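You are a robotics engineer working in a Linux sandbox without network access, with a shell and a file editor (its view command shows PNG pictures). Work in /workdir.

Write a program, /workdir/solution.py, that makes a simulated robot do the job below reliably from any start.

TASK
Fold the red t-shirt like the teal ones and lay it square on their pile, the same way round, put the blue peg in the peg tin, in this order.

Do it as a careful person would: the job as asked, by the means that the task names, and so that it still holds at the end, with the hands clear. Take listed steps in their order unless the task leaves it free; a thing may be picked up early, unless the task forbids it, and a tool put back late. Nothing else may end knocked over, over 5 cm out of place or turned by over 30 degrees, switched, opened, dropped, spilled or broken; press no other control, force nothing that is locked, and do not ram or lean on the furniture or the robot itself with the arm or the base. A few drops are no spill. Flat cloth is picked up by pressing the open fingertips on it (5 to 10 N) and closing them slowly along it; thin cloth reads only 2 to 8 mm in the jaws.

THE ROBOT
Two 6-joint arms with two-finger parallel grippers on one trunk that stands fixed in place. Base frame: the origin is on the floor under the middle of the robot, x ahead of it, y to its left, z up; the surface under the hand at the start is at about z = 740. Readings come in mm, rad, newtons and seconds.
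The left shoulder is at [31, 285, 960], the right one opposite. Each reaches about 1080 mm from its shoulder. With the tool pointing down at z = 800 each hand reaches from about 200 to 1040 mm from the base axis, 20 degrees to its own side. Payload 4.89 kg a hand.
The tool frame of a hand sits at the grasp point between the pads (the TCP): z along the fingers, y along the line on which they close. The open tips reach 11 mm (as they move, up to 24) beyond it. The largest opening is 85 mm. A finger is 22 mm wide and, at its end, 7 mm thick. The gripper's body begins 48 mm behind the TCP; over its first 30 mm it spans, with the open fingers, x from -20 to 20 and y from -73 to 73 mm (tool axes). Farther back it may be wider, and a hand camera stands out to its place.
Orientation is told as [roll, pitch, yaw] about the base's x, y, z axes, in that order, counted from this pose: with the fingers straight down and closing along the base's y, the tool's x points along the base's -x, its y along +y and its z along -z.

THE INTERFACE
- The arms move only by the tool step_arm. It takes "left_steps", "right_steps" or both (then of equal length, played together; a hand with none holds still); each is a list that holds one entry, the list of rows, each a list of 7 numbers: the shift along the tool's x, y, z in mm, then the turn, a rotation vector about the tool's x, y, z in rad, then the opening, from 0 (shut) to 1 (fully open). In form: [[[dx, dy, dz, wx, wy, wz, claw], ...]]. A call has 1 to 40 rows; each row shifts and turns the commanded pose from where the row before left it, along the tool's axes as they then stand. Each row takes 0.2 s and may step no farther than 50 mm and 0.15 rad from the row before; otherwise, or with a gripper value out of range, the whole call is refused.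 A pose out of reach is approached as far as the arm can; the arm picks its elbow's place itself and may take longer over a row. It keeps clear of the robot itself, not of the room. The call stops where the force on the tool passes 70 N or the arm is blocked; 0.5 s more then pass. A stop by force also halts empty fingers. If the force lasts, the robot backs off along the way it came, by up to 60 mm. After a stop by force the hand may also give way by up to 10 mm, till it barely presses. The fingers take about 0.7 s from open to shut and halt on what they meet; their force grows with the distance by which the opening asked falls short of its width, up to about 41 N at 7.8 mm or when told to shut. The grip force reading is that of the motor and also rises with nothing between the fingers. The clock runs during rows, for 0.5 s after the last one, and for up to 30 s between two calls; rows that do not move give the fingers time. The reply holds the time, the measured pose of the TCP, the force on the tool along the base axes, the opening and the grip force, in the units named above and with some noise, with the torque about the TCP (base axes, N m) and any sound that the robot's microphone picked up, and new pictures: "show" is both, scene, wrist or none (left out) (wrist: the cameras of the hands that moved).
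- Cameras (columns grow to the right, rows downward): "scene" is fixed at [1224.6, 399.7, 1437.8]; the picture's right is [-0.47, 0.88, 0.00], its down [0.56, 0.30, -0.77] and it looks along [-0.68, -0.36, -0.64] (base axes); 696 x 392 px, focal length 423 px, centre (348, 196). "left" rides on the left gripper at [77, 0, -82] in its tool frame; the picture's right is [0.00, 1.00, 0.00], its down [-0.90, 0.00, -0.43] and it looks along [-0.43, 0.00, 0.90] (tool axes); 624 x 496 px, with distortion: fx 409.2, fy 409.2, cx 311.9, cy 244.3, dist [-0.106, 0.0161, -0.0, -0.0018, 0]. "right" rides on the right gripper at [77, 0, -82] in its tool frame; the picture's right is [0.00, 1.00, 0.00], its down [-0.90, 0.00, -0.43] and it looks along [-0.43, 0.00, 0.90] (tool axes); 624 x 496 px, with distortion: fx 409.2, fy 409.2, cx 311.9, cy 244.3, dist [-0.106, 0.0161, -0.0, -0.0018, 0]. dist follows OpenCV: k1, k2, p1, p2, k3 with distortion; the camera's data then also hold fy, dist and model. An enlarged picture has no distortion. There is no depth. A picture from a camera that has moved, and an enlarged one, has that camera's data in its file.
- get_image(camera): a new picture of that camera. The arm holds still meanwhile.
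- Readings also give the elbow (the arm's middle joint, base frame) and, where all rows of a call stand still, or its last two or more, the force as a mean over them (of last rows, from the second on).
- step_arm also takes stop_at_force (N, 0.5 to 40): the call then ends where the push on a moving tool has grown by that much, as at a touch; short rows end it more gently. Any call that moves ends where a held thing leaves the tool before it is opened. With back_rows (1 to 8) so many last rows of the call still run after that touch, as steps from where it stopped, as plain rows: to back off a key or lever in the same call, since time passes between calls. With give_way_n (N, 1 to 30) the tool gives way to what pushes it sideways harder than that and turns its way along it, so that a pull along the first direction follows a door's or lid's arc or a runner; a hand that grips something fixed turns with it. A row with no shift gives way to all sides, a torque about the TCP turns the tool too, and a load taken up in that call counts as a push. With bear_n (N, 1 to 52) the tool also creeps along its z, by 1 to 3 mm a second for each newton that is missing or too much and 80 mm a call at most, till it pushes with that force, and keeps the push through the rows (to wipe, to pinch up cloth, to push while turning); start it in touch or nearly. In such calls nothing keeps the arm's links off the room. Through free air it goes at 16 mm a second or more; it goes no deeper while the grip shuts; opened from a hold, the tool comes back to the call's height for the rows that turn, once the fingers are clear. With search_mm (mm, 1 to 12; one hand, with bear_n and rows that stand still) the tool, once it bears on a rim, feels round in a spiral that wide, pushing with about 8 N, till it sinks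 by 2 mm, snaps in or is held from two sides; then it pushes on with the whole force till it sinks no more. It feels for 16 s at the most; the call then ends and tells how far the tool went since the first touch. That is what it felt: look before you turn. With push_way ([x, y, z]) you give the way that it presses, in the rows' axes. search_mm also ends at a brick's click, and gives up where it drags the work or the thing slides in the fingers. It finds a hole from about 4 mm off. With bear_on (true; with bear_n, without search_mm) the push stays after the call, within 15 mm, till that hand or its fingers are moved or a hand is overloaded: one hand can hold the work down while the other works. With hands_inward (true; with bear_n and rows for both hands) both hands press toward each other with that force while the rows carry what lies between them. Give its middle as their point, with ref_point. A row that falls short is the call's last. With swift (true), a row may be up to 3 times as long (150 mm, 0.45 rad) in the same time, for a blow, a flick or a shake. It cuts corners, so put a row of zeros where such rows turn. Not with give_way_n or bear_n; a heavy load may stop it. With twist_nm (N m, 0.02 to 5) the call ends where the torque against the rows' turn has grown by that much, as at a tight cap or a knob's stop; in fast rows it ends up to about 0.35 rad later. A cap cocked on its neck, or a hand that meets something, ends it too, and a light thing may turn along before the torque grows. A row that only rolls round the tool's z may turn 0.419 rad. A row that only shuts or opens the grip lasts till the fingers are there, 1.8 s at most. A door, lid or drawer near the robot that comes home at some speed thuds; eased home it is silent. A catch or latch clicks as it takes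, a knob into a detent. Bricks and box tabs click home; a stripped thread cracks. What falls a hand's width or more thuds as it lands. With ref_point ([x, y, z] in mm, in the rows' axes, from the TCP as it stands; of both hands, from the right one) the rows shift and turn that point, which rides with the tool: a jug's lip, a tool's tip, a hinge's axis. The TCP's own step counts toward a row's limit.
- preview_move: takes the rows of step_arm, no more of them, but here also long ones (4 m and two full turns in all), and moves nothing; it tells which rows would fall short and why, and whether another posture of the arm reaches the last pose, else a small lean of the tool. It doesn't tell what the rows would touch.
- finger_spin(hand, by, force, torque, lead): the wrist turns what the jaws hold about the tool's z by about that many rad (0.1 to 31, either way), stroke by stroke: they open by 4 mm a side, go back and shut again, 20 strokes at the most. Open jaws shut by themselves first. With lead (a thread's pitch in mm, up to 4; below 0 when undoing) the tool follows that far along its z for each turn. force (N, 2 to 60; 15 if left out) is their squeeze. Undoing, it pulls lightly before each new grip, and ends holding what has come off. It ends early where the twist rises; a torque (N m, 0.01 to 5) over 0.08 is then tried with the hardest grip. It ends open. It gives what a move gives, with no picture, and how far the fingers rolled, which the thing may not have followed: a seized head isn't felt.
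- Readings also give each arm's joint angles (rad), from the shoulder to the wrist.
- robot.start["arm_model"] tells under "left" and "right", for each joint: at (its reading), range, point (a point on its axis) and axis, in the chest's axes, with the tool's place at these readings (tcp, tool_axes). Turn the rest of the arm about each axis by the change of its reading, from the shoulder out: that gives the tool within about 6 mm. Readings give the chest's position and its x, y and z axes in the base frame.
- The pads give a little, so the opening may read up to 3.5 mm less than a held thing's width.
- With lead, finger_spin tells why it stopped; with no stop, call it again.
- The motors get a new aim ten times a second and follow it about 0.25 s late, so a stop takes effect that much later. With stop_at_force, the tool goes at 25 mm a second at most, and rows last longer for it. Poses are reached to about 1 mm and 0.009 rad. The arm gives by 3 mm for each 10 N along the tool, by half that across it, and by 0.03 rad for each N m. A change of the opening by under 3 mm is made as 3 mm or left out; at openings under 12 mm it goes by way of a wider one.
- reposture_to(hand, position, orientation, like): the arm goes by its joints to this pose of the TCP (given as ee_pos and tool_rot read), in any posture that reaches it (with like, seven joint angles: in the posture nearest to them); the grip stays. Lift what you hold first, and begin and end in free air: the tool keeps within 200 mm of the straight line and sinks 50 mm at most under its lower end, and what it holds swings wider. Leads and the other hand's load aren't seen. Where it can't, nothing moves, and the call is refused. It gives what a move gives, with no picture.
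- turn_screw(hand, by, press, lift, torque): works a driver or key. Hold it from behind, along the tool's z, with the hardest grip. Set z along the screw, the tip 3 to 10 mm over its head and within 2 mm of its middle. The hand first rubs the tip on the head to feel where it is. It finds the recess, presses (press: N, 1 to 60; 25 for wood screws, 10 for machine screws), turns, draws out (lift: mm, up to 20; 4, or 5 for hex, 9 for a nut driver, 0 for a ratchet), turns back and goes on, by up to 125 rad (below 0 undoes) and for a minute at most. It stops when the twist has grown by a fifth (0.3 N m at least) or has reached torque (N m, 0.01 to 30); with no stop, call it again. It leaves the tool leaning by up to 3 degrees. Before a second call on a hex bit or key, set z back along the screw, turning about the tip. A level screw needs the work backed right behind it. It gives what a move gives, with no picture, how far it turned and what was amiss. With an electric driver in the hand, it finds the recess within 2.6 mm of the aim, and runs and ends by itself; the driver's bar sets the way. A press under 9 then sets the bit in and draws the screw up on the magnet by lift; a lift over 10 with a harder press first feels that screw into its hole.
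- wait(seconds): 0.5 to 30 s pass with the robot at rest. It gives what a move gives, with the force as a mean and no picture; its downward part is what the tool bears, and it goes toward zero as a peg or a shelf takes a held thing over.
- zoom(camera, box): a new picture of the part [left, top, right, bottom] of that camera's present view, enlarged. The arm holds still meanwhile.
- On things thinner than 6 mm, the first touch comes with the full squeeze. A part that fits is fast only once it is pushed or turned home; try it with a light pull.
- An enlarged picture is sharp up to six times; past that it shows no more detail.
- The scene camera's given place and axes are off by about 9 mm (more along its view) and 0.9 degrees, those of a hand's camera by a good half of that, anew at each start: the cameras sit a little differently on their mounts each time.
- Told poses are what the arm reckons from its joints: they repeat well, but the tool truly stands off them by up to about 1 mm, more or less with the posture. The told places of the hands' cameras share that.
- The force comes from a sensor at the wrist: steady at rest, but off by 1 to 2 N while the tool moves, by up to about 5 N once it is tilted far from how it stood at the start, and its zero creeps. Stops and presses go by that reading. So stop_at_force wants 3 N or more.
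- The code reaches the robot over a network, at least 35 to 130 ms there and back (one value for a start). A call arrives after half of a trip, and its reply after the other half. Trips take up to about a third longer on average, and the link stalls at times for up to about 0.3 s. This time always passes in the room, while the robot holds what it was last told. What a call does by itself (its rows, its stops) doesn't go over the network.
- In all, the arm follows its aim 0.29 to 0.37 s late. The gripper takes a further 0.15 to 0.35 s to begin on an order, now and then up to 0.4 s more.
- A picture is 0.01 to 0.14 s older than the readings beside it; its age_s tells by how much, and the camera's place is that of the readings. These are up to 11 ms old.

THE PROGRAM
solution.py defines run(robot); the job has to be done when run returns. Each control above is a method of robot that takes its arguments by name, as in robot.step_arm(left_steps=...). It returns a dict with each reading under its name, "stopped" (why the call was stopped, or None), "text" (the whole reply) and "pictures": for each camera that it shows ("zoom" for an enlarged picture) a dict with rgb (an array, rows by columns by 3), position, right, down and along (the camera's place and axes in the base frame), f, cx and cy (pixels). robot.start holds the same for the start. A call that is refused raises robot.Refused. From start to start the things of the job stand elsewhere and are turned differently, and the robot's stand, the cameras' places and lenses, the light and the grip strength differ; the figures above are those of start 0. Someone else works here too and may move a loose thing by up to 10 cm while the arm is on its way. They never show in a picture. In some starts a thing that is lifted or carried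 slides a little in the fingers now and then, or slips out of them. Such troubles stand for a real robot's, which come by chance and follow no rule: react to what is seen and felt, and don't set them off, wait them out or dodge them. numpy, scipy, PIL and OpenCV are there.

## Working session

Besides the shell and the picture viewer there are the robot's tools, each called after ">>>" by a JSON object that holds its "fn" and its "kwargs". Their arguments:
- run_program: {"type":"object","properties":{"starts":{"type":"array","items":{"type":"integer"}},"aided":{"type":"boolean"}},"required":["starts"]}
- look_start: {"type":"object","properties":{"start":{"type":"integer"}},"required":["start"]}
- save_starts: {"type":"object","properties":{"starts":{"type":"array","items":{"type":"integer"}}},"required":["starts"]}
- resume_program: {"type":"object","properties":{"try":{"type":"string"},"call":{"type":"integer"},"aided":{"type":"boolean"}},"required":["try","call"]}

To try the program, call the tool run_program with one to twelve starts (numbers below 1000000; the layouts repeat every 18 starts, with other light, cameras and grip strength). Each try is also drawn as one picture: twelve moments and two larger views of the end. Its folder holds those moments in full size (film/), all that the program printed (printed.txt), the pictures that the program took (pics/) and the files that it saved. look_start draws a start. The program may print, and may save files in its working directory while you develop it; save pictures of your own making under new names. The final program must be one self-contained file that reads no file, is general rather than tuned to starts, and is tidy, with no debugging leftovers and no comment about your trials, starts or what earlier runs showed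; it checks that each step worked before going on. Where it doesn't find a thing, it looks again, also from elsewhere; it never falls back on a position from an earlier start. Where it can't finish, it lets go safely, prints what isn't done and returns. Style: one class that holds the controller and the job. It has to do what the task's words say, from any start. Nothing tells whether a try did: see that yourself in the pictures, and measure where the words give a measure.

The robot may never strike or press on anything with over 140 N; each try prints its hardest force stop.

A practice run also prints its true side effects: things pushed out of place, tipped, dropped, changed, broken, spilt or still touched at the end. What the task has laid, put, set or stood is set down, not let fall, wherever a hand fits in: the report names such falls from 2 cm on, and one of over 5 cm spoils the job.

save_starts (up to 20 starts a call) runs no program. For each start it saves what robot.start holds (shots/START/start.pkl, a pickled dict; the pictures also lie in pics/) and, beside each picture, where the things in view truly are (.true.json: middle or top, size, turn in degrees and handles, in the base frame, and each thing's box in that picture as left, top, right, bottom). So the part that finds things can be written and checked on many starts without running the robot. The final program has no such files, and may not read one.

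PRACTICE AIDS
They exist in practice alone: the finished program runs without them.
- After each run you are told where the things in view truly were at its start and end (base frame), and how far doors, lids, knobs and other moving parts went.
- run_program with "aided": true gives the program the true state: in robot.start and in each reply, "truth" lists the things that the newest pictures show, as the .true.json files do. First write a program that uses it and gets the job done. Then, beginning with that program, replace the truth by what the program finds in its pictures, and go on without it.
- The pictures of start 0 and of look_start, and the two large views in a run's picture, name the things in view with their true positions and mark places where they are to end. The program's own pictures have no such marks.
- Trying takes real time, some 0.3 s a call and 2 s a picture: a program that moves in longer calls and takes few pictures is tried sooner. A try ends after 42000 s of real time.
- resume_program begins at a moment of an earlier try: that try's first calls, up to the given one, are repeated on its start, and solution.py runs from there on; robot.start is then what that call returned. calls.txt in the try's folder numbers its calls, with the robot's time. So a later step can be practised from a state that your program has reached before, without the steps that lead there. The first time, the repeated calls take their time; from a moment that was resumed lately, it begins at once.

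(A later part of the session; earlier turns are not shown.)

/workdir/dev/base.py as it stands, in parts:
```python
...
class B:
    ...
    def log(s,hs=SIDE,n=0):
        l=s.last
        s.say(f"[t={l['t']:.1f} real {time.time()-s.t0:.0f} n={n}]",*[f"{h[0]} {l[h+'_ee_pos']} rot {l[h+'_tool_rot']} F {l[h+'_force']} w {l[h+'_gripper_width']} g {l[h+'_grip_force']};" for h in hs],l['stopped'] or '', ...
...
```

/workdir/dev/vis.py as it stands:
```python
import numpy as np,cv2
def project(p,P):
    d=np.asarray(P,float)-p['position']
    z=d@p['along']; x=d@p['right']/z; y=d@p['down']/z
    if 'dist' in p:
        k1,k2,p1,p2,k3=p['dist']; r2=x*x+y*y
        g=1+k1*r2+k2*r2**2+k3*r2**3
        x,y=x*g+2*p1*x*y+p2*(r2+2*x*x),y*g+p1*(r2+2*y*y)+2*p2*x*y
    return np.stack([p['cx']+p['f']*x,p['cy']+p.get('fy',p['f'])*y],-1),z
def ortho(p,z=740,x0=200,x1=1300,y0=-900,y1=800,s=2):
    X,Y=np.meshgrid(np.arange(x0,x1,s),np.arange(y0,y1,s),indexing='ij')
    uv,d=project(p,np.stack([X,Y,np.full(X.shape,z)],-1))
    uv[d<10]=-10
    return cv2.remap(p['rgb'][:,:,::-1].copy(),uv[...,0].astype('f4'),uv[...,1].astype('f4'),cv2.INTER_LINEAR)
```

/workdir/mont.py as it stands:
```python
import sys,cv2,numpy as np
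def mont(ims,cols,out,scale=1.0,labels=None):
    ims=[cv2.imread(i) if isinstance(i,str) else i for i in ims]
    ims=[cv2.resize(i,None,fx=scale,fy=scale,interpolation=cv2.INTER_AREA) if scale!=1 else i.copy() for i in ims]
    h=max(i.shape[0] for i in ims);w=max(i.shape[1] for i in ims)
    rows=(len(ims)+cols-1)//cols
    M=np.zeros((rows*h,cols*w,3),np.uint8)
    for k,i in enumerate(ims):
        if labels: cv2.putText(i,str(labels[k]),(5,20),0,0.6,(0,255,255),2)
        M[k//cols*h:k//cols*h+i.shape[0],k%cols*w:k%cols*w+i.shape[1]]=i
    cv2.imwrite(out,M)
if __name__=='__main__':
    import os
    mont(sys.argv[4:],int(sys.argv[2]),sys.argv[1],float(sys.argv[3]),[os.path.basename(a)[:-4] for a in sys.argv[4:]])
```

>>> {"fn": "run_program", "kwargs": {"starts": [0,7,8,16,9,10,4,6,13,14,12,5], "aided": true}}

```text
start 0: the program ran to its end; ended at 36 s after 23 calls; force stops 0; side effects: none; picture: runs/005_start0/film.png
truly, at the start (base frame, mm): red t-shirt middle [842.0, 307.0, 778.0], its own corners (two of the hem, then the upper outer ends) [[819.0, 238.0, 741.0], [829.0, 311.0, 741.0], [948.0, 328.0, 741.0], [746.0, 287.0, 741.0]], the middle of its top edge [876.0, 380.0, 747.0], 19% lying open; blue peg middle [483.0, -414.0, 758.0], turned 110.0 degrees; linen tin top [617.0, -414.0, 754.0], turned 100.0 degrees; peg tin middle [617.0, -414.0, 764.0], turned 100.0 degrees; folded teal t-shirt middle [533.0, -210.0, 781.0], turned -83.0 degrees; linen board middle [539.0, -280.0, 745.0], turned -84.0 degrees; folded teal t-shirt middle [535.0, -214.0, 760.0], turned -86.0 degrees
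truly, at the end (base frame, mm): red t-shirt middle [528.0, 210.0, 746.0], its own corners (two of the hem, then the upper outer ends) [[736.0, 337.0, 742.0], [702.0, 48.0, 746.0], [468.0, -12.0, 742.0], [462.0, 450.0, 747.0]], the middle of its top edge [538.0, 214.0, 746.0], 69% lying open; blue peg middle [483.0, -414.0, 758.0], turned 110.0 degrees; linen tin top [617.0, -414.0, 754.0], turned 100.0 degrees; folded teal t-shirt middle [533.0, -210.0, 781.0], turned -83.0 degrees; folded teal t-shirt middle [535.0, -214.0, 760.0], turned -86.0 degrees; linen board middle [539.0, -280.0, 745.0], turned -84.0 degrees
0 Q1 0 real 1047

start 7: the program ran to its end; ended at 40 s after 23 calls; force stops 0; side effects: none; picture: runs/005_start7/film.png
truly, at the start (base frame, mm): red t-shirt middle [743.0, 320.0, 778.0], its own corners (two of the hem, then the upper outer ends) [[757.0, 248.0, 741.0], [730.0, 317.0, 741.0], [826.0, 389.0, 741.0], [669.0, 256.0, 741.0]], the middle of its top edge [738.0, 399.0, 747.0], 19% lying open; blue peg middle [372.0, -373.0, 758.0], turned -101.0 degrees; linen tin top [462.0, -441.0, 753.0], turned -103.0 degrees; peg tin middle [462.0, -443.0, 763.0], turned -103.0 degrees; folded teal t-shirt middle [428.0, -181.0, 781.0], turned -91.0 degrees; linen board middle [425.0, -251.0, 745.0], turned -92.0 degrees; folded teal t-shirt middle [427.0, -191.0, 760.0], turned -93.0 degrees
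truly, at the end (base frame, mm): red t-shirt middle [421.0, 206.0, 746.0], its own corners (two of the hem, then the upper outer ends) [[631.0, 310.0, 742.0], [555.0, 7.0, 749.0], [372.0, 0.0, 746.0], [369.0, 458.0, 751.0]], the middle of its top edge [447.0, 222.0, 746.0], 65% lying open; blue peg middle [372.0, -373.0, 758.0], turned -101.0 degrees; linen tin top [462.0, -441.0, 753.0], turned -103.0 degrees; folded teal t-shirt middle [428.0, -181.0, 781.0], turned -91.0 degrees; folded teal t-shirt middle [427.0, -191.0, 760.0], turned -93.0 degrees; linen board middle [425.0, -251.0, 745.0], turned -92.0 degrees; peg tin middle [462.0, -443.0, 763.0], turned -103.0 degrees
7 Q1 1 real 1130

start 8: the program ran to its end; ended at 34 s after 23 calls; force stops 0; side effects: none; picture: runs/005_start8/film.png
truly, at the start (base frame, mm): red t-shirt middle [767.0, 304.0, 778.0], its own corners (two of the hem, then the upper outer ends) [[777.0, 231.0, 741.0], [754.0, 302.0, 741.0], [855.0, 367.0, 741.0], [689.0, 245.0, 741.0]], the middle of its top edge [768.0, 384.0, 747.0], 19% lying open; blue peg middle [411.0, -429.0, 757.0], turned 109.0 degrees; linen tin top [548.0, -386.0, 754.0], turned -25.0 degrees; peg tin middle [548.0, -386.0, 764.0], turned -25.0 degrees; folded teal t-shirt middle [464.0, -168.0, 781.0], turned -85.0 degrees; linen board middle [468.0, -238.0, 745.0], turned -86.0 degrees; folded teal t-shirt middle [466.0, -174.0, 760.0], turned -87.0 degrees
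truly, at the end (base frame, mm): red t-shirt middle [455.0, 196.0, 747.0], its own corners (two of the hem, then the upper outer ends) [[668.0, 296.0, 743.0], [603.0, 17.0, 745.0], [394.0, -13.0, 747.0], [391.0, 449.0, 748.0]], the middle of its top edge [456.0, 212.0, 746.0], 67% lying open; blue peg middle [411.0, -429.0, 757.0], turned 109.0 degrees; linen tin top [548.0, -386.0, 754.0], turned -25.0 degrees; folded teal t-shirt middle [464.0, -168.0, 781.0], turned -85.0 degrees; folded teal t-shirt middle [466.0, -174.0, 760.0], turned -87.0 degrees; linen board middle [468.0, -238.0, 745.0], turned -86.0 degrees; peg tin middle [548.0, -386.0, 764.0], turned -25.0 degrees
8 Q1 0 real 973

start 16: the program ran to its end; ended at 40 s after 23 calls; force stops 0; side effects: none; picture: runs/005_start16/film.png
truly, at the start (base frame, mm): red t-shirt middle [873.0, 470.0, 778.0], its own corners (two of the hem, then the upper outer ends) [[887.0, 398.0, 741.0], [860.0, 467.0, 741.0], [956.0, 539.0, 741.0], [799.0, 406.0, 741.0]], the middle of its top edge [868.0, 550.0, 747.0], 19% lying open; blue peg middle [525.0, -181.0, 758.0], turned 150.0 degrees; linen tin top [704.0, -252.0, 754.0], turned 63.0 degrees; folded teal t-shirt middle [663.0, -12.0, 781.0], turned -94.0 degrees; folded teal t-shirt middle [661.0, -25.0, 760.0], turned -97.0 degrees; linen board middle [655.0, -82.0, 745.0], turned -95.0 degrees; peg tin middle [704.0, -252.0, 764.0], turned 63.0 degrees
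truly, at the end (base frame, mm): red t-shirt middle [558.0, 337.0, 746.0], its own corners (two of the hem, then the upper outer ends) [[757.0, 483.0, 745.0], [737.0, 171.0, 742.0], [488.0, 113.0, 747.0], [489.0, 579.0, 750.0]], the middle of its top edge [570.0, 344.0, 746.0], 68% lying open; blue peg middle [525.0, -181.0, 758.0], turned 150.0 degrees; linen tin top [704.0, -252.0, 754.0], turned 63.0 degrees
16 Q1 0 real 1138

start 9: the program ran to its end; ended at 40 s after 22 calls; force stops 0; side effects: none; picture: runs/005_start9/film.png
truly, at the start (base frame, mm): red t-shirt middle [776.0, 338.0, 778.0], its own corners (two of the hem, then the upper outer ends) [[755.0, 268.0, 741.0], [763.0, 342.0, 741.0], [881.0, 362.0, 741.0], [681.0, 316.0, 741.0]], the middle of its top edge [808.0, 412.0, 747.0], 19% lying open; blue peg middle [406.0, -308.0, 758.0], turned 151.0 degrees; linen tin top [571.0, -403.0, 754.0], turned 179.0 degrees; folded teal t-shirt middle [522.0, -155.0, 781.0], turned -92.0 degrees; folded teal t-shirt middle [520.0, -166.0, 760.0], turned -95.0 degrees; linen board middle [517.0, -225.0, 745.0], turned -93.0 degrees; peg tin middle [571.0, -403.0, 764.0], turned 179.0 degrees
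truly, at the end (base frame, mm): red t-shirt middle [632.0, -9.0, 758.0], its own corners (two of the hem, then the upper outer ends) [[671.0, -49.0, 742.0], [713.0, -106.0, 743.0], [380.0, -59.0, 755.0], [739.0, 25.0, 741.0]], the middle of its top edge [622.0, -68.0, 789.0], 31% lying open; blue peg middle [406.0, -308.0, 758.0], turned 151.0 degrees; linen tin top [571.0, -403.0, 754.0], turned 179.0 degrees; folded teal t-shirt middle [523.0, -156.0, 781.0], turned -86.0 degrees; folded teal t-shirt middle [520.0, -166.0, 760.0], turned -95.0 degrees; linen board middle [517.0, -225.0, 745.0], turned -93.0 degrees; peg tin middle [571.0, -403.0, 764.0], turned 179.0 degrees
9 Q2 1 real 1309

start 10: the program ran to its end; ended at 38 s after 22 calls; force stops 0; side effects: child tee on the floor; picture: runs/005_start10/film.png
truly, at the start (base frame, mm): red t-shirt middle [779.0, 367.0, 778.0], its own corners (two of the hem, then the upper outer ends) [[787.0, 295.0, 741.0], [766.0, 366.0, 741.0], [868.0, 429.0, 741.0], [700.0, 311.0, 741.0]], the middle of its top edge [782.0, 448.0, 747.0], 18% lying open; blue peg middle [460.0, -380.0, 748.0], turned 177.0 degrees; linen tin top [608.0, -333.0, 754.0], turned -98.0 degrees; folded teal t-shirt middle [557.0, -132.0, 781.0], turned -97.0 degrees; folded teal t-shirt middle [554.0, -146.0, 760.0], turned -99.0 degrees; peg tin middle [608.0, -333.0, 764.0], turned -98.0 degrees; linen board middle [546.0, -201.0, 745.0], turned -98.0 degrees
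truly, at the end (base frame, mm): red t-shirt middle [430.0, 575.0, 23.0], its own corners (two of the hem, then the upper outer ends) [[360.0, 575.0, 1.0], [355.0, 507.0, 2.0], [597.0, 538.0, 7.0], [496.0, 700.0, 1.0]], the middle of its top edge [421.0, 556.0, 2.0], 25% lying open; blue peg middle [460.0, -380.0, 748.0], turned 177.0 degrees; linen tin top [608.0, -333.0, 754.0], turned -98.0 degrees; folded teal t-shirt middle [557.0, -132.0, 781.0], turned -97.0 degrees; folded teal t-shirt middle [554.0, -146.0, 760.0], turned -99.0 degrees; linen board middle [546.0, -201.0, 745.0], turned -98.0 degrees; peg tin middle [608.0, -333.0, 764.0], turned -98.0 degrees
10 Q2 0 real 1189

start 4: the program ran to its end; ended at 38 s after 22 calls; force stops 0; side effects: child tee on the floor; picture: runs/005_start4/film.png
truly, at the start (base frame, mm): red t-shirt middle [716.0, 388.0, 778.0], its own corners (two of the hem, then the upper outer ends) [[732.0, 316.0, 741.0], [703.0, 384.0, 741.0], [798.0, 459.0, 741.0], [644.0, 322.0, 741.0]], the middle of its top edge [710.0, 467.0, 747.0], 18% lying open; blue peg middle [452.0, -405.0, 748.0], turned -141.0 degrees; linen tin top [344.0, -330.0, 754.0], turned 32.0 degrees; folded teal t-shirt middle [452.0, -105.0, 781.0], turned -86.0 degrees; linen board middle [454.0, -175.0, 745.0], turned -88.0 degrees; folded teal t-shirt middle [454.0, -112.0, 760.0], turned -89.0 degrees; peg tin middle [344.0, -330.0, 764.0], turned 32.0 degrees
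truly, at the end (base frame, mm): red t-shirt middle [338.0, 619.0, 21.0], its own corners (two of the hem, then the upper outer ends) [[314.0, 510.0, 3.0], [386.0, 560.0, 41.0], [426.0, 643.0, 1.0], [195.0, 595.0, 5.0]], the middle of its top edge [324.0, 595.0, 3.0], 25% lying open; blue peg middle [452.0, -405.0, 748.0], turned -141.0 degrees; linen tin top [344.0, -330.0, 754.0], turned 32.0 degrees; folded teal t-shirt middle [452.0, -105.0, 781.0], turned -86.0 degrees; linen board middle [454.0, -175.0, 745.0], turned -88.0 degrees; folded teal t-shirt middle [454.0, -112.0, 760.0], turned -89.0 degrees; peg tin middle [344.0, -330.0, 764.0], turned 32.0 degrees
4 Q2 0 real 1236

start 6: the program ran to its end; ended at 34 s after 22 calls; force stops 0; side effects: child tee on the floor; picture: runs/005_start6/film.png
truly, at the start (base frame, mm): red t-shirt middle [651.0, 518.0, 778.0], its own corners (two of the hem, then the upper outer ends) [[669.0, 446.0, 741.0], [639.0, 514.0, 741.0], [731.0, 591.0, 741.0], [580.0, 450.0, 741.0]], the middle of its top edge [642.0, 597.0, 747.0], 18% lying open; blue peg middle [451.0, -310.0, 748.0], turned 177.0 degrees; linen tin top [543.0, -167.0, 754.0], turned -92.0 degrees; folded teal t-shirt middle [470.0, 27.0, 781.0], turned -90.0 degrees; peg tin middle [543.0, -167.0, 764.0], turned -92.0 degrees; folded teal t-shirt middle [468.0, 18.0, 760.0], turned -93.0 degrees; linen board middle [467.0, -43.0, 745.0], turned -92.0 degrees
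truly, at the end (base frame, mm): red t-shirt middle [236.0, 654.0, 22.0], its own corners (two of the hem, then the upper outer ends) [[319.0, 654.0, 1.0], [256.0, 469.0, 10.0], [214.0, 639.0, 1.0], [324.0, 665.0, 44.0]], the middle of its top edge [204.0, 589.0, 9.0], 24% lying open; blue peg middle [451.0, -310.0, 748.0], turned 177.0 degrees; linen tin top [543.0, -167.0, 754.0], turned -92.0 degrees; peg tin middle [543.0, -167.0, 764.0], turned -92.0 degrees
6 Q2 0 real 1207

start 13: the program ran to its end; ended at 37 s after 23 calls; force stops 0; side effects: none; picture: runs/005_start13/film.png
truly, at the start (base frame, mm): red t-shirt middle [757.0, 315.0, 778.0], its own corners (two of the hem, then the upper outer ends) [[786.0, 247.0, 741.0], [745.0, 309.0, 741.0], [823.0, 400.0, 741.0], [698.0, 237.0, 741.0]], the middle of its top edge [735.0, 392.0, 747.0], 19% lying open; blue peg middle [424.0, -362.0, 758.0], turned -18.0 degrees; linen tin top [555.0, -368.0, 754.0], turned -84.0 degrees; folded teal t-shirt middle [455.0, -186.0, 781.0], turned -82.0 degrees; folded teal t-shirt middle [457.0, -189.0, 760.0], turned -85.0 degrees; linen board middle [462.0, -255.0, 745.0], turned -84.0 degrees; peg tin middle [555.0, -368.0, 764.0], turned -84.0 degrees
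truly, at the end (base frame, mm): red t-shirt middle [771.0, 188.0, 746.0], its own corners (two of the hem, then the upper outer ends) [[595.0, 18.0, 742.0], [574.0, 326.0, 743.0], [838.0, 438.0, 747.0], [845.0, -7.0, 762.0]], the middle of its top edge [760.0, 209.0, 746.0], 68% lying open; blue peg middle [424.0, -362.0, 758.0], turned -18.0 degrees; linen tin top [555.0, -368.0, 754.0], turned -84.0 degrees; folded teal t-shirt middle [455.0, -186.0, 781.0], turned -82.0 degrees; folded teal t-shirt middle [457.0, -189.0, 760.0], turned -85.0 degrees; linen board middle [462.0, -255.0, 745.0], turned -84.0 degrees; peg tin middle [555.0, -368.0, 764.0], turned -84.0 degrees
13 P 1 real 1111

start 14: the program ran to its end; ended at 32 s after 23 calls; force stops 0; side effects: none; picture: runs/005_start14/film.png
truly, at the start (base frame, mm): red t-shirt middle [766.0, 305.0, 778.0], its own corners (two of the hem, then the upper outer ends) [[739.0, 237.0, 741.0], [753.0, 310.0, 741.0], [873.0, 320.0, 741.0], [669.0, 291.0, 741.0]], the middle of its top edge [804.0, 376.0, 747.0], 19% lying open; blue peg middle [458.0, -348.0, 758.0], turned 86.0 degrees; linen tin top [611.0, -380.0, 754.0], turned -94.0 degrees; folded teal t-shirt middle [546.0, -183.0, 781.0], turned -93.0 degrees; folded teal t-shirt middle [544.0, -194.0, 760.0], turned -95.0 degrees; linen board middle [540.0, -253.0, 745.0], turned -94.0 degrees; peg tin middle [611.0, -380.0, 764.0], turned -94.0 degrees
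truly, at the end (base frame, mm): red t-shirt middle [777.0, 138.0, 746.0], its own corners (two of the hem, then the upper outer ends) [[580.0, -10.0, 743.0], [594.0, 307.0, 745.0], [889.0, 365.0, 748.0], [845.0, -32.0, 765.0]], the middle of its top edge [775.0, 153.0, 756.0], 68% lying open; blue peg middle [458.0, -348.0, 758.0], turned 86.0 degrees; linen tin top [611.0, -380.0, 754.0], turned -94.0 degrees; folded teal t-shirt middle [546.0, -183.0, 781.0], turned -93.0 degrees; folded teal t-shirt middle [544.0, -194.0, 760.0], turned -95.0 degrees; linen board middle [540.0, -253.0, 745.0], turned -94.0 degrees; peg tin middle [611.0, -380.0, 764.0], turned -94.0 degrees
14 P 0 real 991

start 12: the program ran to its end; ended at 43 s after 26 calls; force stops 0; side effects: none; picture: runs/005_start12/film.png
truly, at the start (base frame, mm): red t-shirt middle [752.0, 435.0, 778.0], its own corners (two of the hem, then the upper outer ends) [[765.0, 362.0, 741.0], [739.0, 432.0, 741.0], [836.0, 503.0, 741.0], [677.0, 372.0, 741.0]], the middle of its top edge [748.0, 514.0, 747.0], 19% lying open; blue peg middle [378.0, -349.0, 758.0], turned 104.0 degrees; linen tin top [534.0, -312.0, 754.0], turned -94.0 degrees; folded teal t-shirt middle [468.0, -115.0, 781.0], turned -92.0 degrees; folded teal t-shirt middle [466.0, -126.0, 760.0], turned -95.0 degrees; linen board middle [462.0, -185.0, 745.0], turned -94.0 degrees; peg tin middle [534.0, -312.0, 764.0], turned -94.0 degrees
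truly, at the end (base frame, mm): red t-shirt middle [398.0, 282.0, 751.0], its own corners (two of the hem, then the upper outer ends) [[535.0, 309.0, 744.0], [370.0, 79.0, 742.0], [368.0, 91.0, 752.0], [366.0, 524.0, 754.0]], the middle of its top edge [465.0, 312.0, 746.0], 36% lying open; blue peg middle [378.0, -349.0, 758.0], turned 104.0 degrees; linen tin top [534.0, -312.0, 754.0], turned -94.0 degrees; folded teal t-shirt middle [468.0, -115.0, 781.0], turned -92.0 degrees; peg tin middle [534.0, -312.0, 764.0], turned -94.0 degrees; linen board middle [462.0, -185.0, 745.0], turned -94.0 degrees; folded teal t-shirt middle [466.0, -126.0, 760.0], turned -95.0 degrees
12 Q3 0 real 1318

start 5: the program ran to its end; ended at 41 s after 26 calls; force stops 0; side effects: none; picture: runs/005_start5/film.png
truly, at the start (base frame, mm): red t-shirt middle [706.0, 485.0, 778.0], its own corners (two of the hem, then the upper outer ends) [[688.0, 414.0, 741.0], [693.0, 488.0, 741.0], [810.0, 513.0, 741.0], [612.0, 459.0, 741.0]], the middle of its top edge [735.0, 560.0, 747.0], 18% lying open; blue peg middle [427.0, -268.0, 758.0], turned 51.0 degrees; linen tin top [578.0, -292.0, 754.0], turned -8.0 degrees; folded teal t-shirt middle [522.0, -65.0, 781.0], turned -87.0 degrees; folded teal t-shirt middle [522.0, -72.0, 760.0], turned -90.0 degrees; linen board middle [522.0, -135.0, 745.0], turned -89.0 degrees; peg tin middle [578.0, -292.0, 764.0], turned -8.0 degrees
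truly, at the end (base frame, mm): red t-shirt middle [350.0, 341.0, 750.0], its own corners (two of the hem, then the upper outer ends) [[492.0, 378.0, 742.0], [348.0, 117.0, 750.0], [327.0, 147.0, 752.0], [316.0, 589.0, 752.0]], the middle of its top edge [427.0, 371.0, 746.0], 38% lying open; blue peg middle [427.0, -268.0, 758.0], turned 51.0 degrees; linen tin top [578.0, -292.0, 754.0], turned -8.0 degrees; peg tin middle [578.0, -292.0, 764.0], turned -8.0 degrees; folded teal t-shirt middle [522.0, -65.0, 781.0], turned -87.0 degrees; linen board middle [522.0, -135.0, 745.0], turned -89.0 degrees; folded teal t-shirt middle [522.0, -72.0, 760.0], turned -90.0 degrees
5 Q3 1 real 1265
```

```bash
cd /workdir; ls runs
```

```text
002_start0
003_start1
003_start16
003_start4
003_start6
005_start0
005_start10
005_start12
005_start13
005_start14
005_start16
005_start4
005_start5
005_start6
005_start7
005_start8
005_start9
```

```bash
cd /workdir; cat >> dev/vis.py <<'E'
import pickle,sys
sys.path.insert(0,'/workdir')
from mont import mont
def ld(r,n): return pickle.load(open(f'/workdir/runs/{r}/{n}.pkl','rb'))
def raw(r,n):
    try: return ld(r,n)[0]['rgb'][:,:,::-1].copy()
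    except FileNotFoundError: return np.zeros((100,100,3),np.uint8)
E
python - <<'E'
import sys;sys.path.insert(0,'dev')
from vis import *
S=[0,7,8,16,13,14]
mont([raw(f'005_start{s}','flat') for s in S],3,'v/a.png',1,S)
mont([raw(f'005_start{s}',n) for s,n in [(0,'heapz'),(0,'mid'),(7,'mid'),(9,'mid'),(12,'mid'),(13,'mid')]],3,'v/b.png',1)
mont([raw(f'005_start{s}',n) for s,n in [(0,'hang2'),(0,'hang3'),(16,'hang3'),(13,'hang3'),(12,'hang1'),(5,'hang1')]],3,'v/c.png',.9)
E
cut -c1-290 runs/005_start0/log.txt
```

```text
0 Q1 0
[t=1.7 real 5 n=4] l [831.7, 307.4, 1049.7] rot [0.002, 0.202, -0.001] F [-0.8, -0.7, 0.6] w 85.2 g 0.1; r [450.0, -249.8, 1149.9] rot [-0.005, -0.004, 1.572] F [-0.1, 0.0, 0.0] w 85.2 g 0.0; 
pic left heap {'own_corners': [[819.0, 238.0, 741.0], [829.0, 311.0, 741.0], [948.0, 328.0, 741.0], [746.0, 287.0, 741.0]], 'neck': [876.0, 380.0, 747.0], 'lies_open': 0.19, 'top_z': 872.0}
[t=4.1 real 46 n=7] l [944.1, 326.6, 764.3] rot [0.002, 0.0, 0.204] F [-0.5, -1.0, 4.5] w 45.6 g 0.6; 
[t=5.7 real 135 n=1] l [943.3, 327.9, 766.6] rot [0.002, 0.0, 0.197] F [0.0, 1.4, 8.3] w 4.0 g 41.4; 
[t=12.4 real 400 n=24] l [716.7, -77.4, 896.9] rot [0.005, -0.007, -1.65] F [0.1, -0.4, -0.3] w 59.6 g 0.1; 
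[t=14.0 real 406 n=4] l [682.4, 201.4, 1230.5] rot [-0.01, 0.227, -0.005] F [-0.5, -0.6, -0.1] w 85.2 g 0.0; 
pic left mid {'own_corners': [[803.0, 177.0, 741.0], [841.0, 108.0, 742.0], [729.0, -90.0, 741.0], [866.0, 284.0, 741.0]], 'neck': [910.0, 49.0, 742.0], 'lies_open': 0.35, 'top_z': 820.0}
pic scene None {'own_corners': [[803.0, 177.0, 741.0], [841.0, 108.0, 742.0], [729.0, -90.0, 741.0], [866.0, 284.0, 741.0]], 'neck': [910.0, 49.0, 742.0], 'lies_open': 0.35, 'top_z': 820.0}
[t=17.2 real 440 n=11] l [861.5, 279.4, 763.0] rot [-0.002, 0.002, -1.918] F [0.0, -0.5, 3.0] w 45.2 g 0.1; r [730.9, -84.2, 762.1] rot [0.0, 0.002, 1.22] F [-0.6, -0.6, 1.9] w 45.2 g 0.5; 
[t=20.0 real 553 n=1] r [732.0, -82.5, 764.4] rot [0.0, -0.002, 1.22] F [-0.7, 1.7, 5.2] w 4.4 g 40.6; l [863.2, 276.7, 765.3] rot [0.002, 0.002, -1.922] F [1.3, -1.6, 5.4] w 4.4 g 11.7; 
[t=23.8 real 707 n=15] l [722.3, 421.6, 1227.8] rot [-0.002, 0.0, -1.575] F [0.1, -0.5, -1.0] w 4.4 g 11.1; r [720.9, -16.6, 1227.8] rot [-0.119, -0.067, 1.571] F [-0.6, 0.0, -0.6] w 4.4 g 40.5; 
pic scene hang2 {'own_corners': [[720.0, 319.0, 908.0], [720.0, 26.0, 941.0], [724.0, -27.0, 1203.0], [722.0, 426.0, 1211.0]], 'neck': [745.0, 203.0, 1103.0], 'lies_open': 0.18, 'top_z': 1232.0}
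[t=26.1 real 794 n=14] l [721.1, 449.5, 1229.3] rot [0.0, -0.002, -1.567] F [-0.3, -2.5, -0.8] w 4.4 g 11.0; r [720.7, -45.4, 1228.4] rot [-0.08, -0.049, 1.574] F [-0.1, 2.7, -0.4] w 4.4 g 41.0; stopped in row 7 (left hand): the force on the tool changed by as much as was asked; the comman
sep 479.90097999498846
pic scene hang3 {'own_corners': [[714.0, 329.0, 935.0], [714.0, 39.0, 951.0], [723.0, -56.0, 1203.0], [721.0, 454.0, 1212.0]], 'neck': [731.0, 204.0, 1137.0], 'lies_open': 0.15, 'top_z': 1233.0}
pic left None {'own_corners': [[711.0, 329.0, 933.0], [714.0, 37.0, 949.0], [723.0, -56.0, 1203.0], [721.0, 453.0, 1212.0]], 'neck': [735.0, 204.0, 1137.0], 'lies_open': 0.15, 'top_z': 1232.0}
pic right None {'own_corners': [[713.0, 329.0, 934.0], [714.0, 39.0, 950.0], [723.0, -56.0, 1203.0], [721.0, 453.0, 1212.0]], 'neck': [731.0, 204.0, 1137.0], 'lies_open': 0.14, 'top_z': 1233.0}
[t=31.4 real 989 n=20] l [460.5, 443.0, 773.2] rot [-0.002, 0.004, -1.572] F [0.8, -1.8, -0.1] w 4.4 g 10.5; r [460.2, -39.5, 773.0] rot [0.002, 0.005, 1.572] F [0.4, 2.1, 0.2] w 4.4 g 40.0; 
pic scene laid {'own_corners': [[732.0, 335.0, 742.0], [713.0, 46.0, 746.0], [460.0, -51.0, 746.0], [461.0, 448.0, 755.0]], 'neck': [538.0, 203.0, 746.0], 'lies_open': 0.64, 'top_z': 775.0}
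[t=33.7 real 1040 n=4] l [460.2, 443.9, 899.7] rot [-0.004, 0.004, -1.572] F [0.9, -0.7, -0.6] w 51.6 g 0.0; r [460.7, -39.5, 899.8] rot [0.005, 0.0, 1.572] F [0.2, 0.0, -0.3] w 51.6 g 0.1; 
[t=35.6 real 1045 n=4] l [672.5, 203.4, 1251.9] rot [-0.017, 0.196, -0.002] F [-0.5, -1.1, 0.4] w 85.2 g 0.1; r [448.5, -250.9, 1150.3] rot [-0.003, -0.005, 1.572] F [-0.2, 0.2, -0.3] w 51.6 g 0.1; 
pic left flat {'own_corners': [[736.0, 337.0, 742.0], [702.0, 48.0, 746.0], [468.0, -12.0, 742.0], [462.0, 450.0, 747.0]], 'neck': [538.0, 214.0, 746.0], 'lies_open': 0.69, 'top_z': 766.0}
pic scene None {'own_corners': [[736.0, 337.0, 742.0], [702.0, 48.0, 746.0], [468.0, -12.0, 742.0], [462.0, 450.0, 747.0]], 'neck': [538.0, 214.0, 746.0], 'lies_open': 0.69, 'top_z': 766.0}
```

View /workdir/v/a.png

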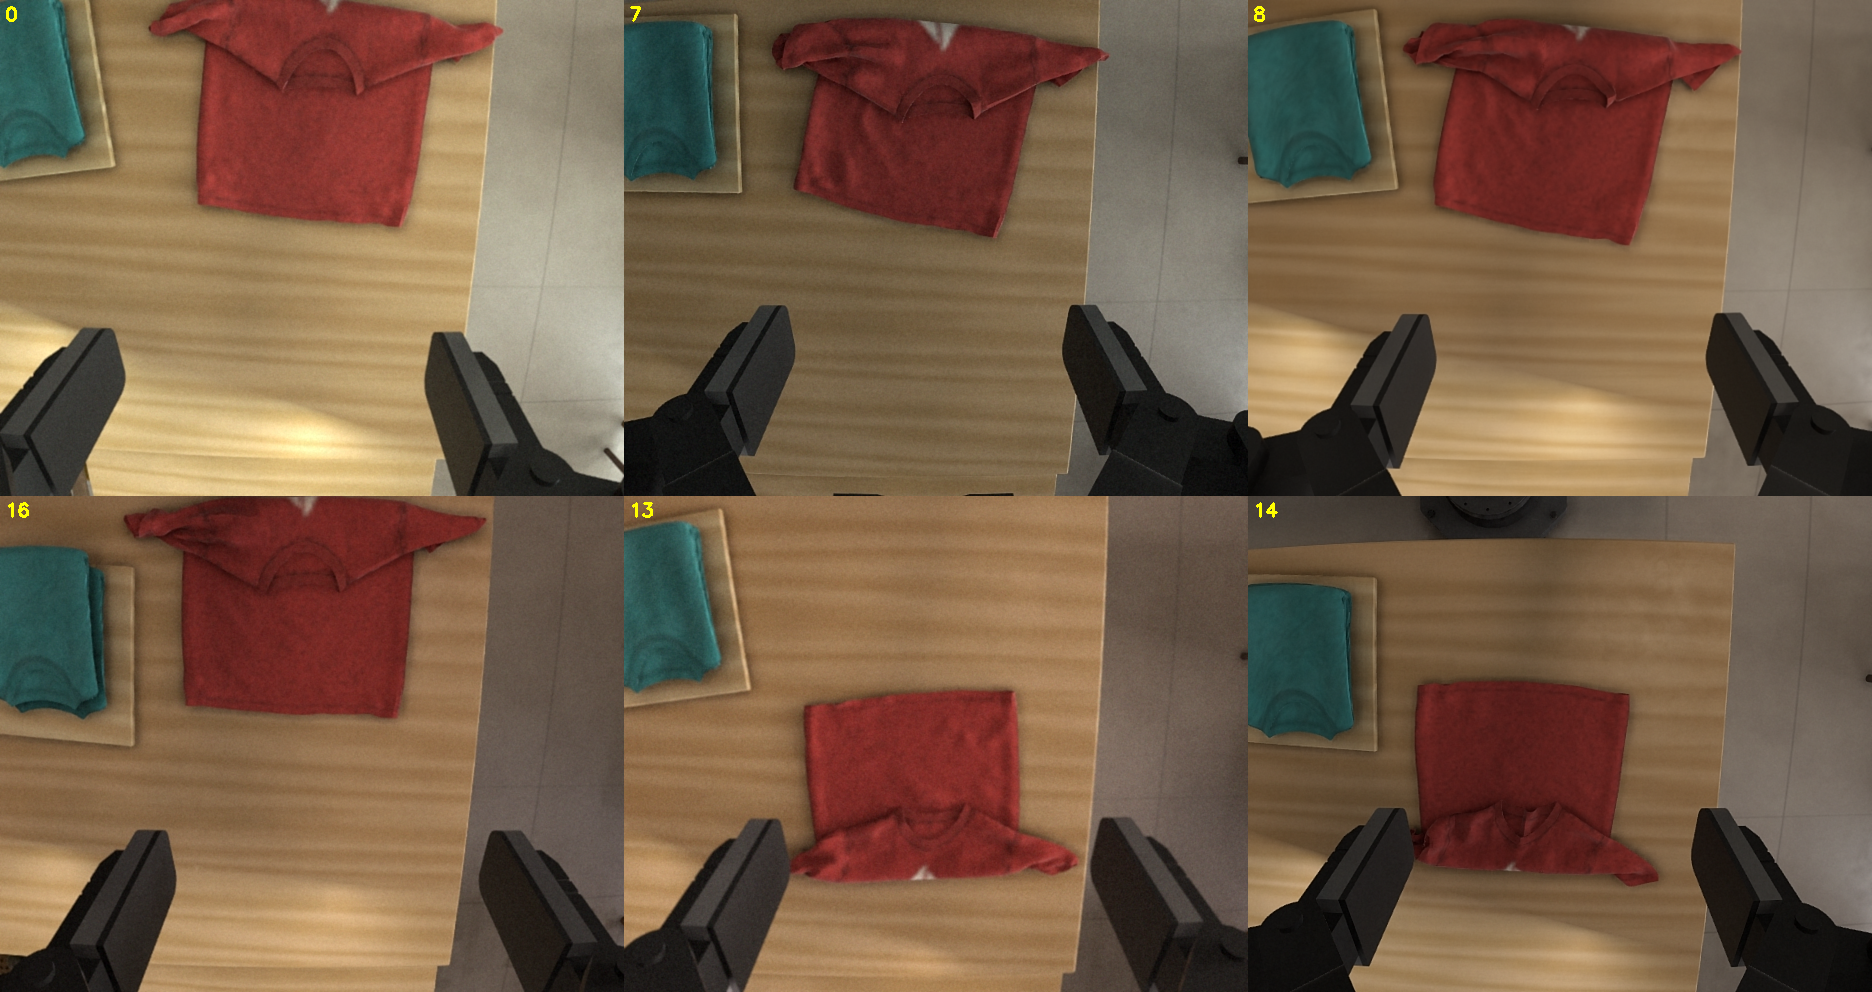

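View /workdir/v/b.png

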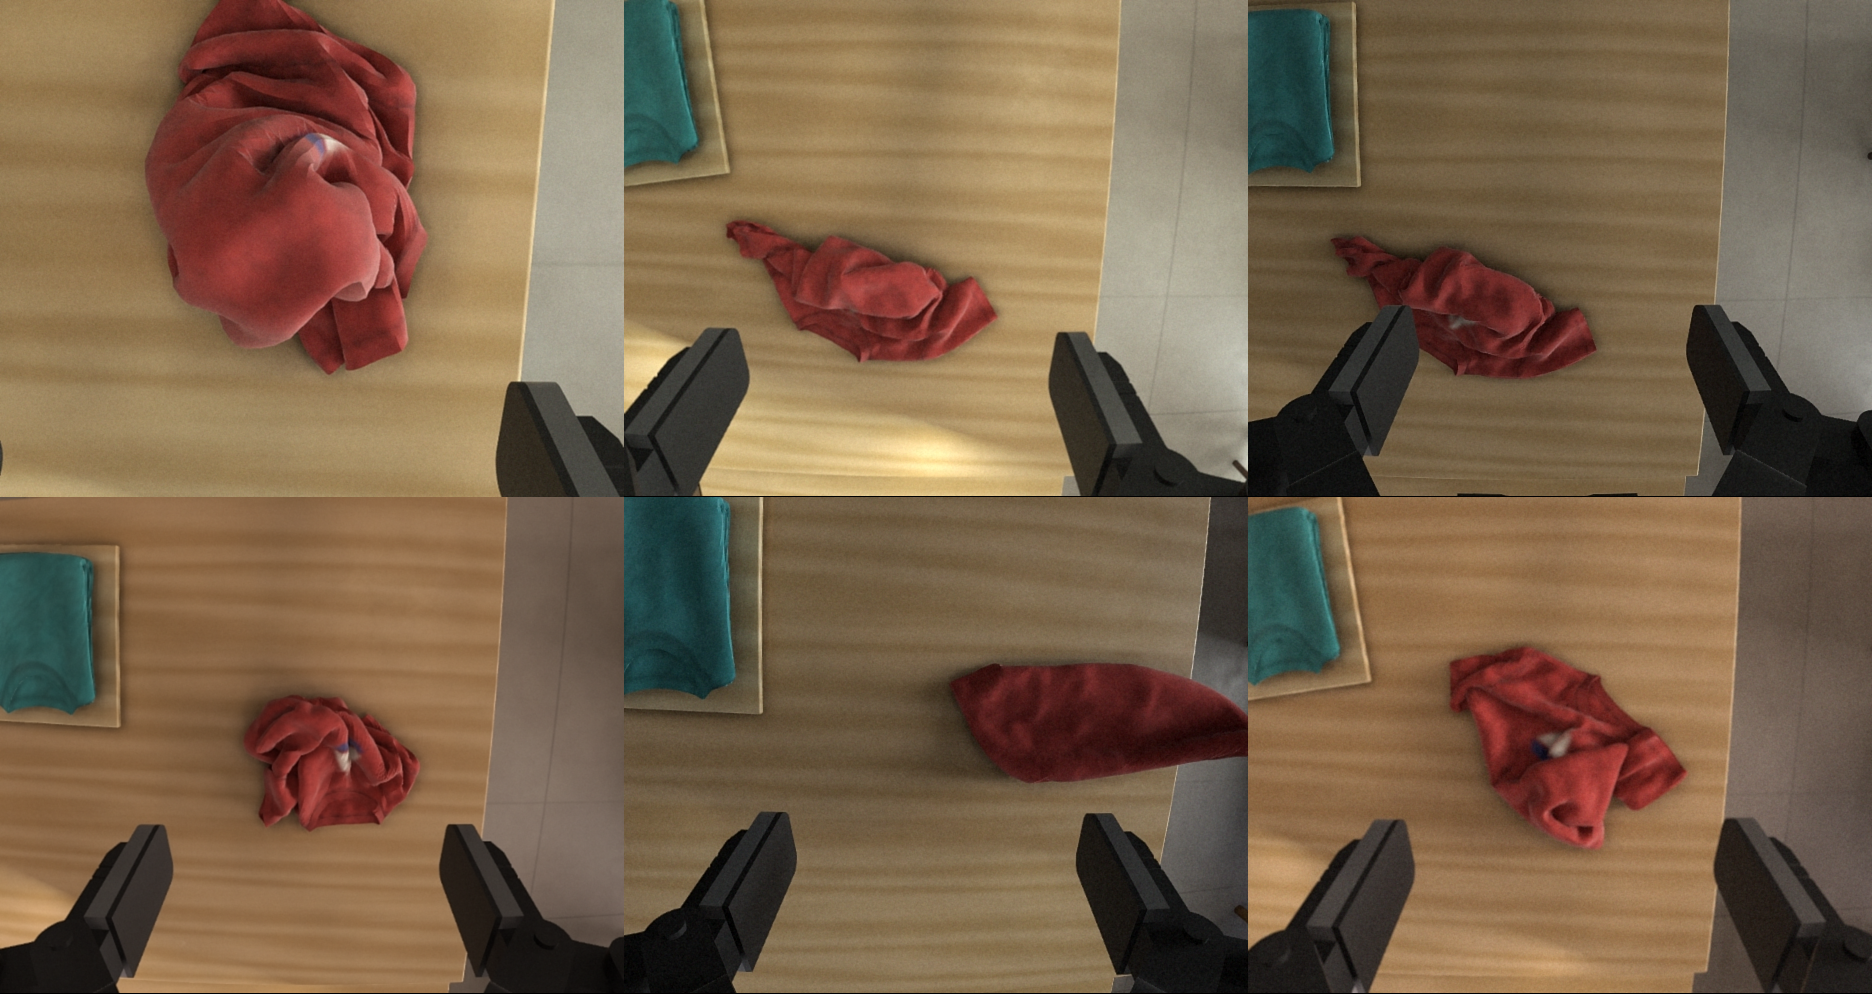

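View /workdir/v/c.png

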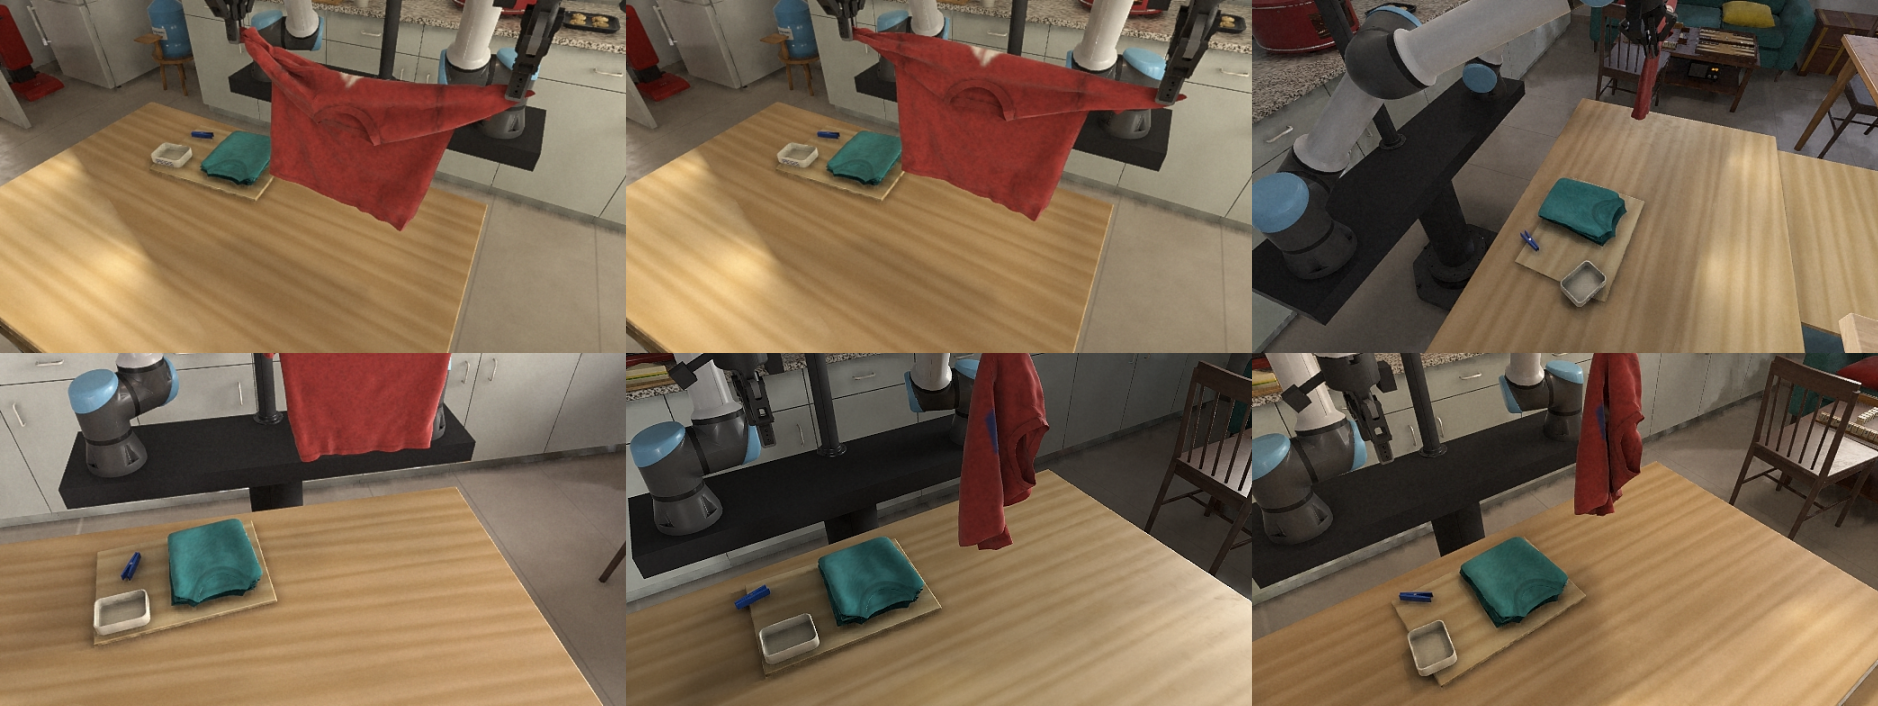

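```bash
cd /workdir; for s in 10 4 6 9; do echo == $s; grep -E "^\[" runs/005_start$s/log.txt | sed -n '4,8p' | sed -E 's/rot \[[^]]*\] //g' | cut -c1-260; done
python - <<'E'
import sys;sys.path.insert(0,'dev')
from vis import *
ims=[]
for s,x0,y0 in((13,520,-100),(14,520,-130)):
    p,T=ld(f'005_start{s}','flat'); o=ortho(p,744,x0,x0+420,y0,y0+600,0.7)
    for t in T:
        if 'red' in t['name']:
            for c in t['own_corners']+[t['neck']]: cv2.circle(o,(int((c[1]-y0)/.7),int((c[0]-x0)/.7)),3,(0,255,0),-1)
    ims.append(o)
mont(ims,2,'v/a.png')
E
```

```text
== 10
[t=13.8 real 495 n=4] l [619.9, 262.2, 1230.6] F [-1.1, 0.1, -0.4] w 85.2 g 0.1; 
[t=18.2 real 622 n=11] l [650.9, 311.2, 770.2] F [-2.6, -1.0, 20.1] w 47.5 g 5.0; r [798.3, 226.1, 764.0] F [1.3, -0.1, 3.2] w 47.2 g 0.1; 
[t=20.1 real 751 n=1] r [802.3, 225.0, 767.5] F [2.5, 0.2, 9.3] w 4.0 g 6.1; l [653.0, 310.4, 772.7] F [-7.3, -6.5, 41.6] w 9.6 g 22.6; 
[t=23.8 real 921 n=15] l [721.8, 474.4, 1206.4] F [0.4, 0.1, -0.8] w 6.0 g 19.7; r [722.5, 49.4, 1217.5] F [0.4, -1.1, 0.4] w 0.0 g 21.1; stopped in row 13 (right hand): the held thing left the tool; the commanded pose is now the measured one stopped in row 13
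[t=28.3 real 1029 n=16] l [720.3, 562.4, 1230.0] F [0.0, -0.5, -0.7] w 6.0 g 19.8; r [720.4, -37.8, 1229.7] F [0.6, -0.7, 1.0] w 0.0 g 20.5; 
== 4
[t=15.4 real 557 n=4] l [557.0, 283.1, 1230.6] F [-0.4, 0.2, -0.1] w 85.1 g 0.1; 
[t=18.9 real 628 n=11] l [585.2, 325.4, 769.8] F [-2.5, -1.0, 19.6] w 46.7 g 4.1; r [742.3, 239.0, 767.2] F [-0.2, 0.0, 5.3] w 45.4 g 0.2; 
[t=20.5 real 742 n=1] r [740.9, 238.5, 766.2] F [-1.4, 0.0, 10.2] w 2.9 g 35.3; l [588.6, 323.4, 771.7] F [-6.7, -5.4, 41.4] w 8.0 g 14.2; 
[t=24.1 real 926 n=15] l [723.3, 500.3, 1213.6] F [-0.4, -0.4, -1.0] w 3.8 g 36.0; r [722.1, 61.8, 1223.5] F [-0.2, 0.3, -0.1] w 0.0 g 28.7; stopped in row 15 (right hand): the held thing left the tool; the commanded pose is now the measured one stopped in row
[t=28.3 real 1052 n=15] l [719.7, 583.6, 1230.1] F [0.0, -0.4, -0.5] w 3.8 g 36.3; r [719.8, -16.8, 1230.4] F [-0.4, 0.9, 0.3] w 0.0 g 27.7; 
== 6
[t=14.6 real 528 n=4] l [491.4, 412.4, 1230.2] F [0.0, -0.9, -0.3] w 85.1 g 0.2; 
[t=18.0 real 600 n=12] l [521.8, 451.4, 769.7] F [-3.5, -1.0, 20.9] w 46.7 g 4.6; r [675.5, 365.7, 764.5] F [-0.4, 0.2, 3.7] w 46.7 g 0.2; 
[t=19.9 real 743 n=1] r [678.3, 364.9, 766.4] F [-0.3, 3.1, 8.6] w 2.3 g 41.7; l [523.0, 451.8, 771.9] F [-6.7, -6.3, 51.4] w 7.6 g 20.6; 
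[t=23.9 real 934 n=16] l [725.1, 614.9, 1213.8] F [-0.1, -40.3, 0.5] w 3.9 g 41.9; r [717.1, 208.0, 1223.7] F [-1.2, 41.3, -1.0] w 2.1 g 41.4; 
[t=25.2 real 978 n=17] l [725.6, 608.8, 1215.7] F [-0.7, -25.2, 0.4] w 3.9 g 41.8; r [714.2, 214.4, 1223.4] F [-0.9, 25.9, -0.8] w 2.1 g 41.6; stopped in row 2 (left hand): the force on the tool changed by as much as was asked; the commanded pose now lies on t
== 9
[t=14.6 real 555 n=4] l [616.5, 233.5, 1230.9] F [1.4, 0.1, 0.6] w 85.2 g 0.1; 
[t=17.8 real 618 n=11] l [666.1, 312.6, 769.0] F [-1.8, 0.8, 16.1] w 46.4 g 3.1; r [796.3, 174.4, 767.1] F [-1.3, -0.9, 8.5] w 45.6 g 1.5; 
[t=21.1 real 834 n=2] r [796.9, 175.8, 766.5] F [0.8, 1.3, 11.7] w 2.9 g 31.7; l [668.6, 311.4, 771.4] F [-4.2, -1.5, 33.3] w 10.0 g 31.5; 
[t=24.5 real 1029 n=15] l [723.0, 451.0, 1214.0] F [0.4, -0.4, -0.4] w 0.0 g 0.1; r [723.0, 15.5, 1222.0] F [0.2, -0.1, -0.2] w 2.9 g 32.5; stopped in row 14 (left hand): the held thing left the tool; the commanded pose is now the measured one stopped in row 1
[t=28.9 real 1121 n=14] l [719.7, 533.3, 1229.0] F [0.3, -0.2, 0.1] w 0.0 g 0.0; r [720.0, -67.2, 1230.2] F [0.0, -0.5, -0.9] w 2.9 g 32.3; 
```

View /workdir/v/a.png

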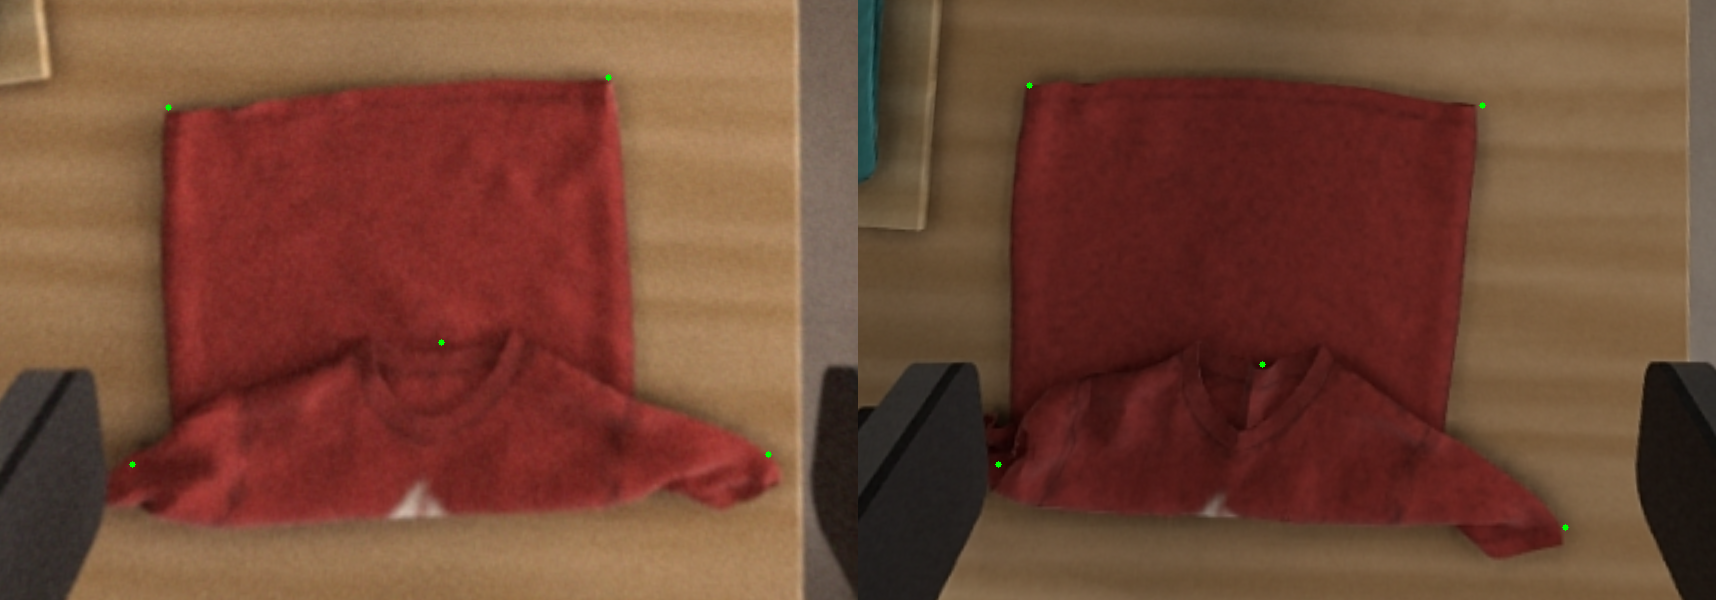

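```bash
cd /workdir; python - <<'E'
import sys;sys.path.insert(0,'dev')
from vis import *
ims=[]
P=[ld(f'003_start{s}','b')[0] for s in (16,4,6,1)]+[pickle.load(open(f'shots/{i}/start.pkl','rb'))['pictures']['right'] for i in (3,5,7,10,12,14,15,17)]
for p in P:
    f=cv2.GaussianBlur(p['rgb'].astype('f4'),(0,0),1)+4
    w=np.log(f[...,0]/f[...,2])
    g=np.clip(w*200+20,0,255).astype('u1')
    ims.append(np.vstack([p['rgb'][:330,:,::-1],cv2.cvtColor(g,cv2.COLOR_GRAY2BGR)[:330]]))
mont(ims,6,'v/a.png',.5)
E
```

```text
(no output)
```

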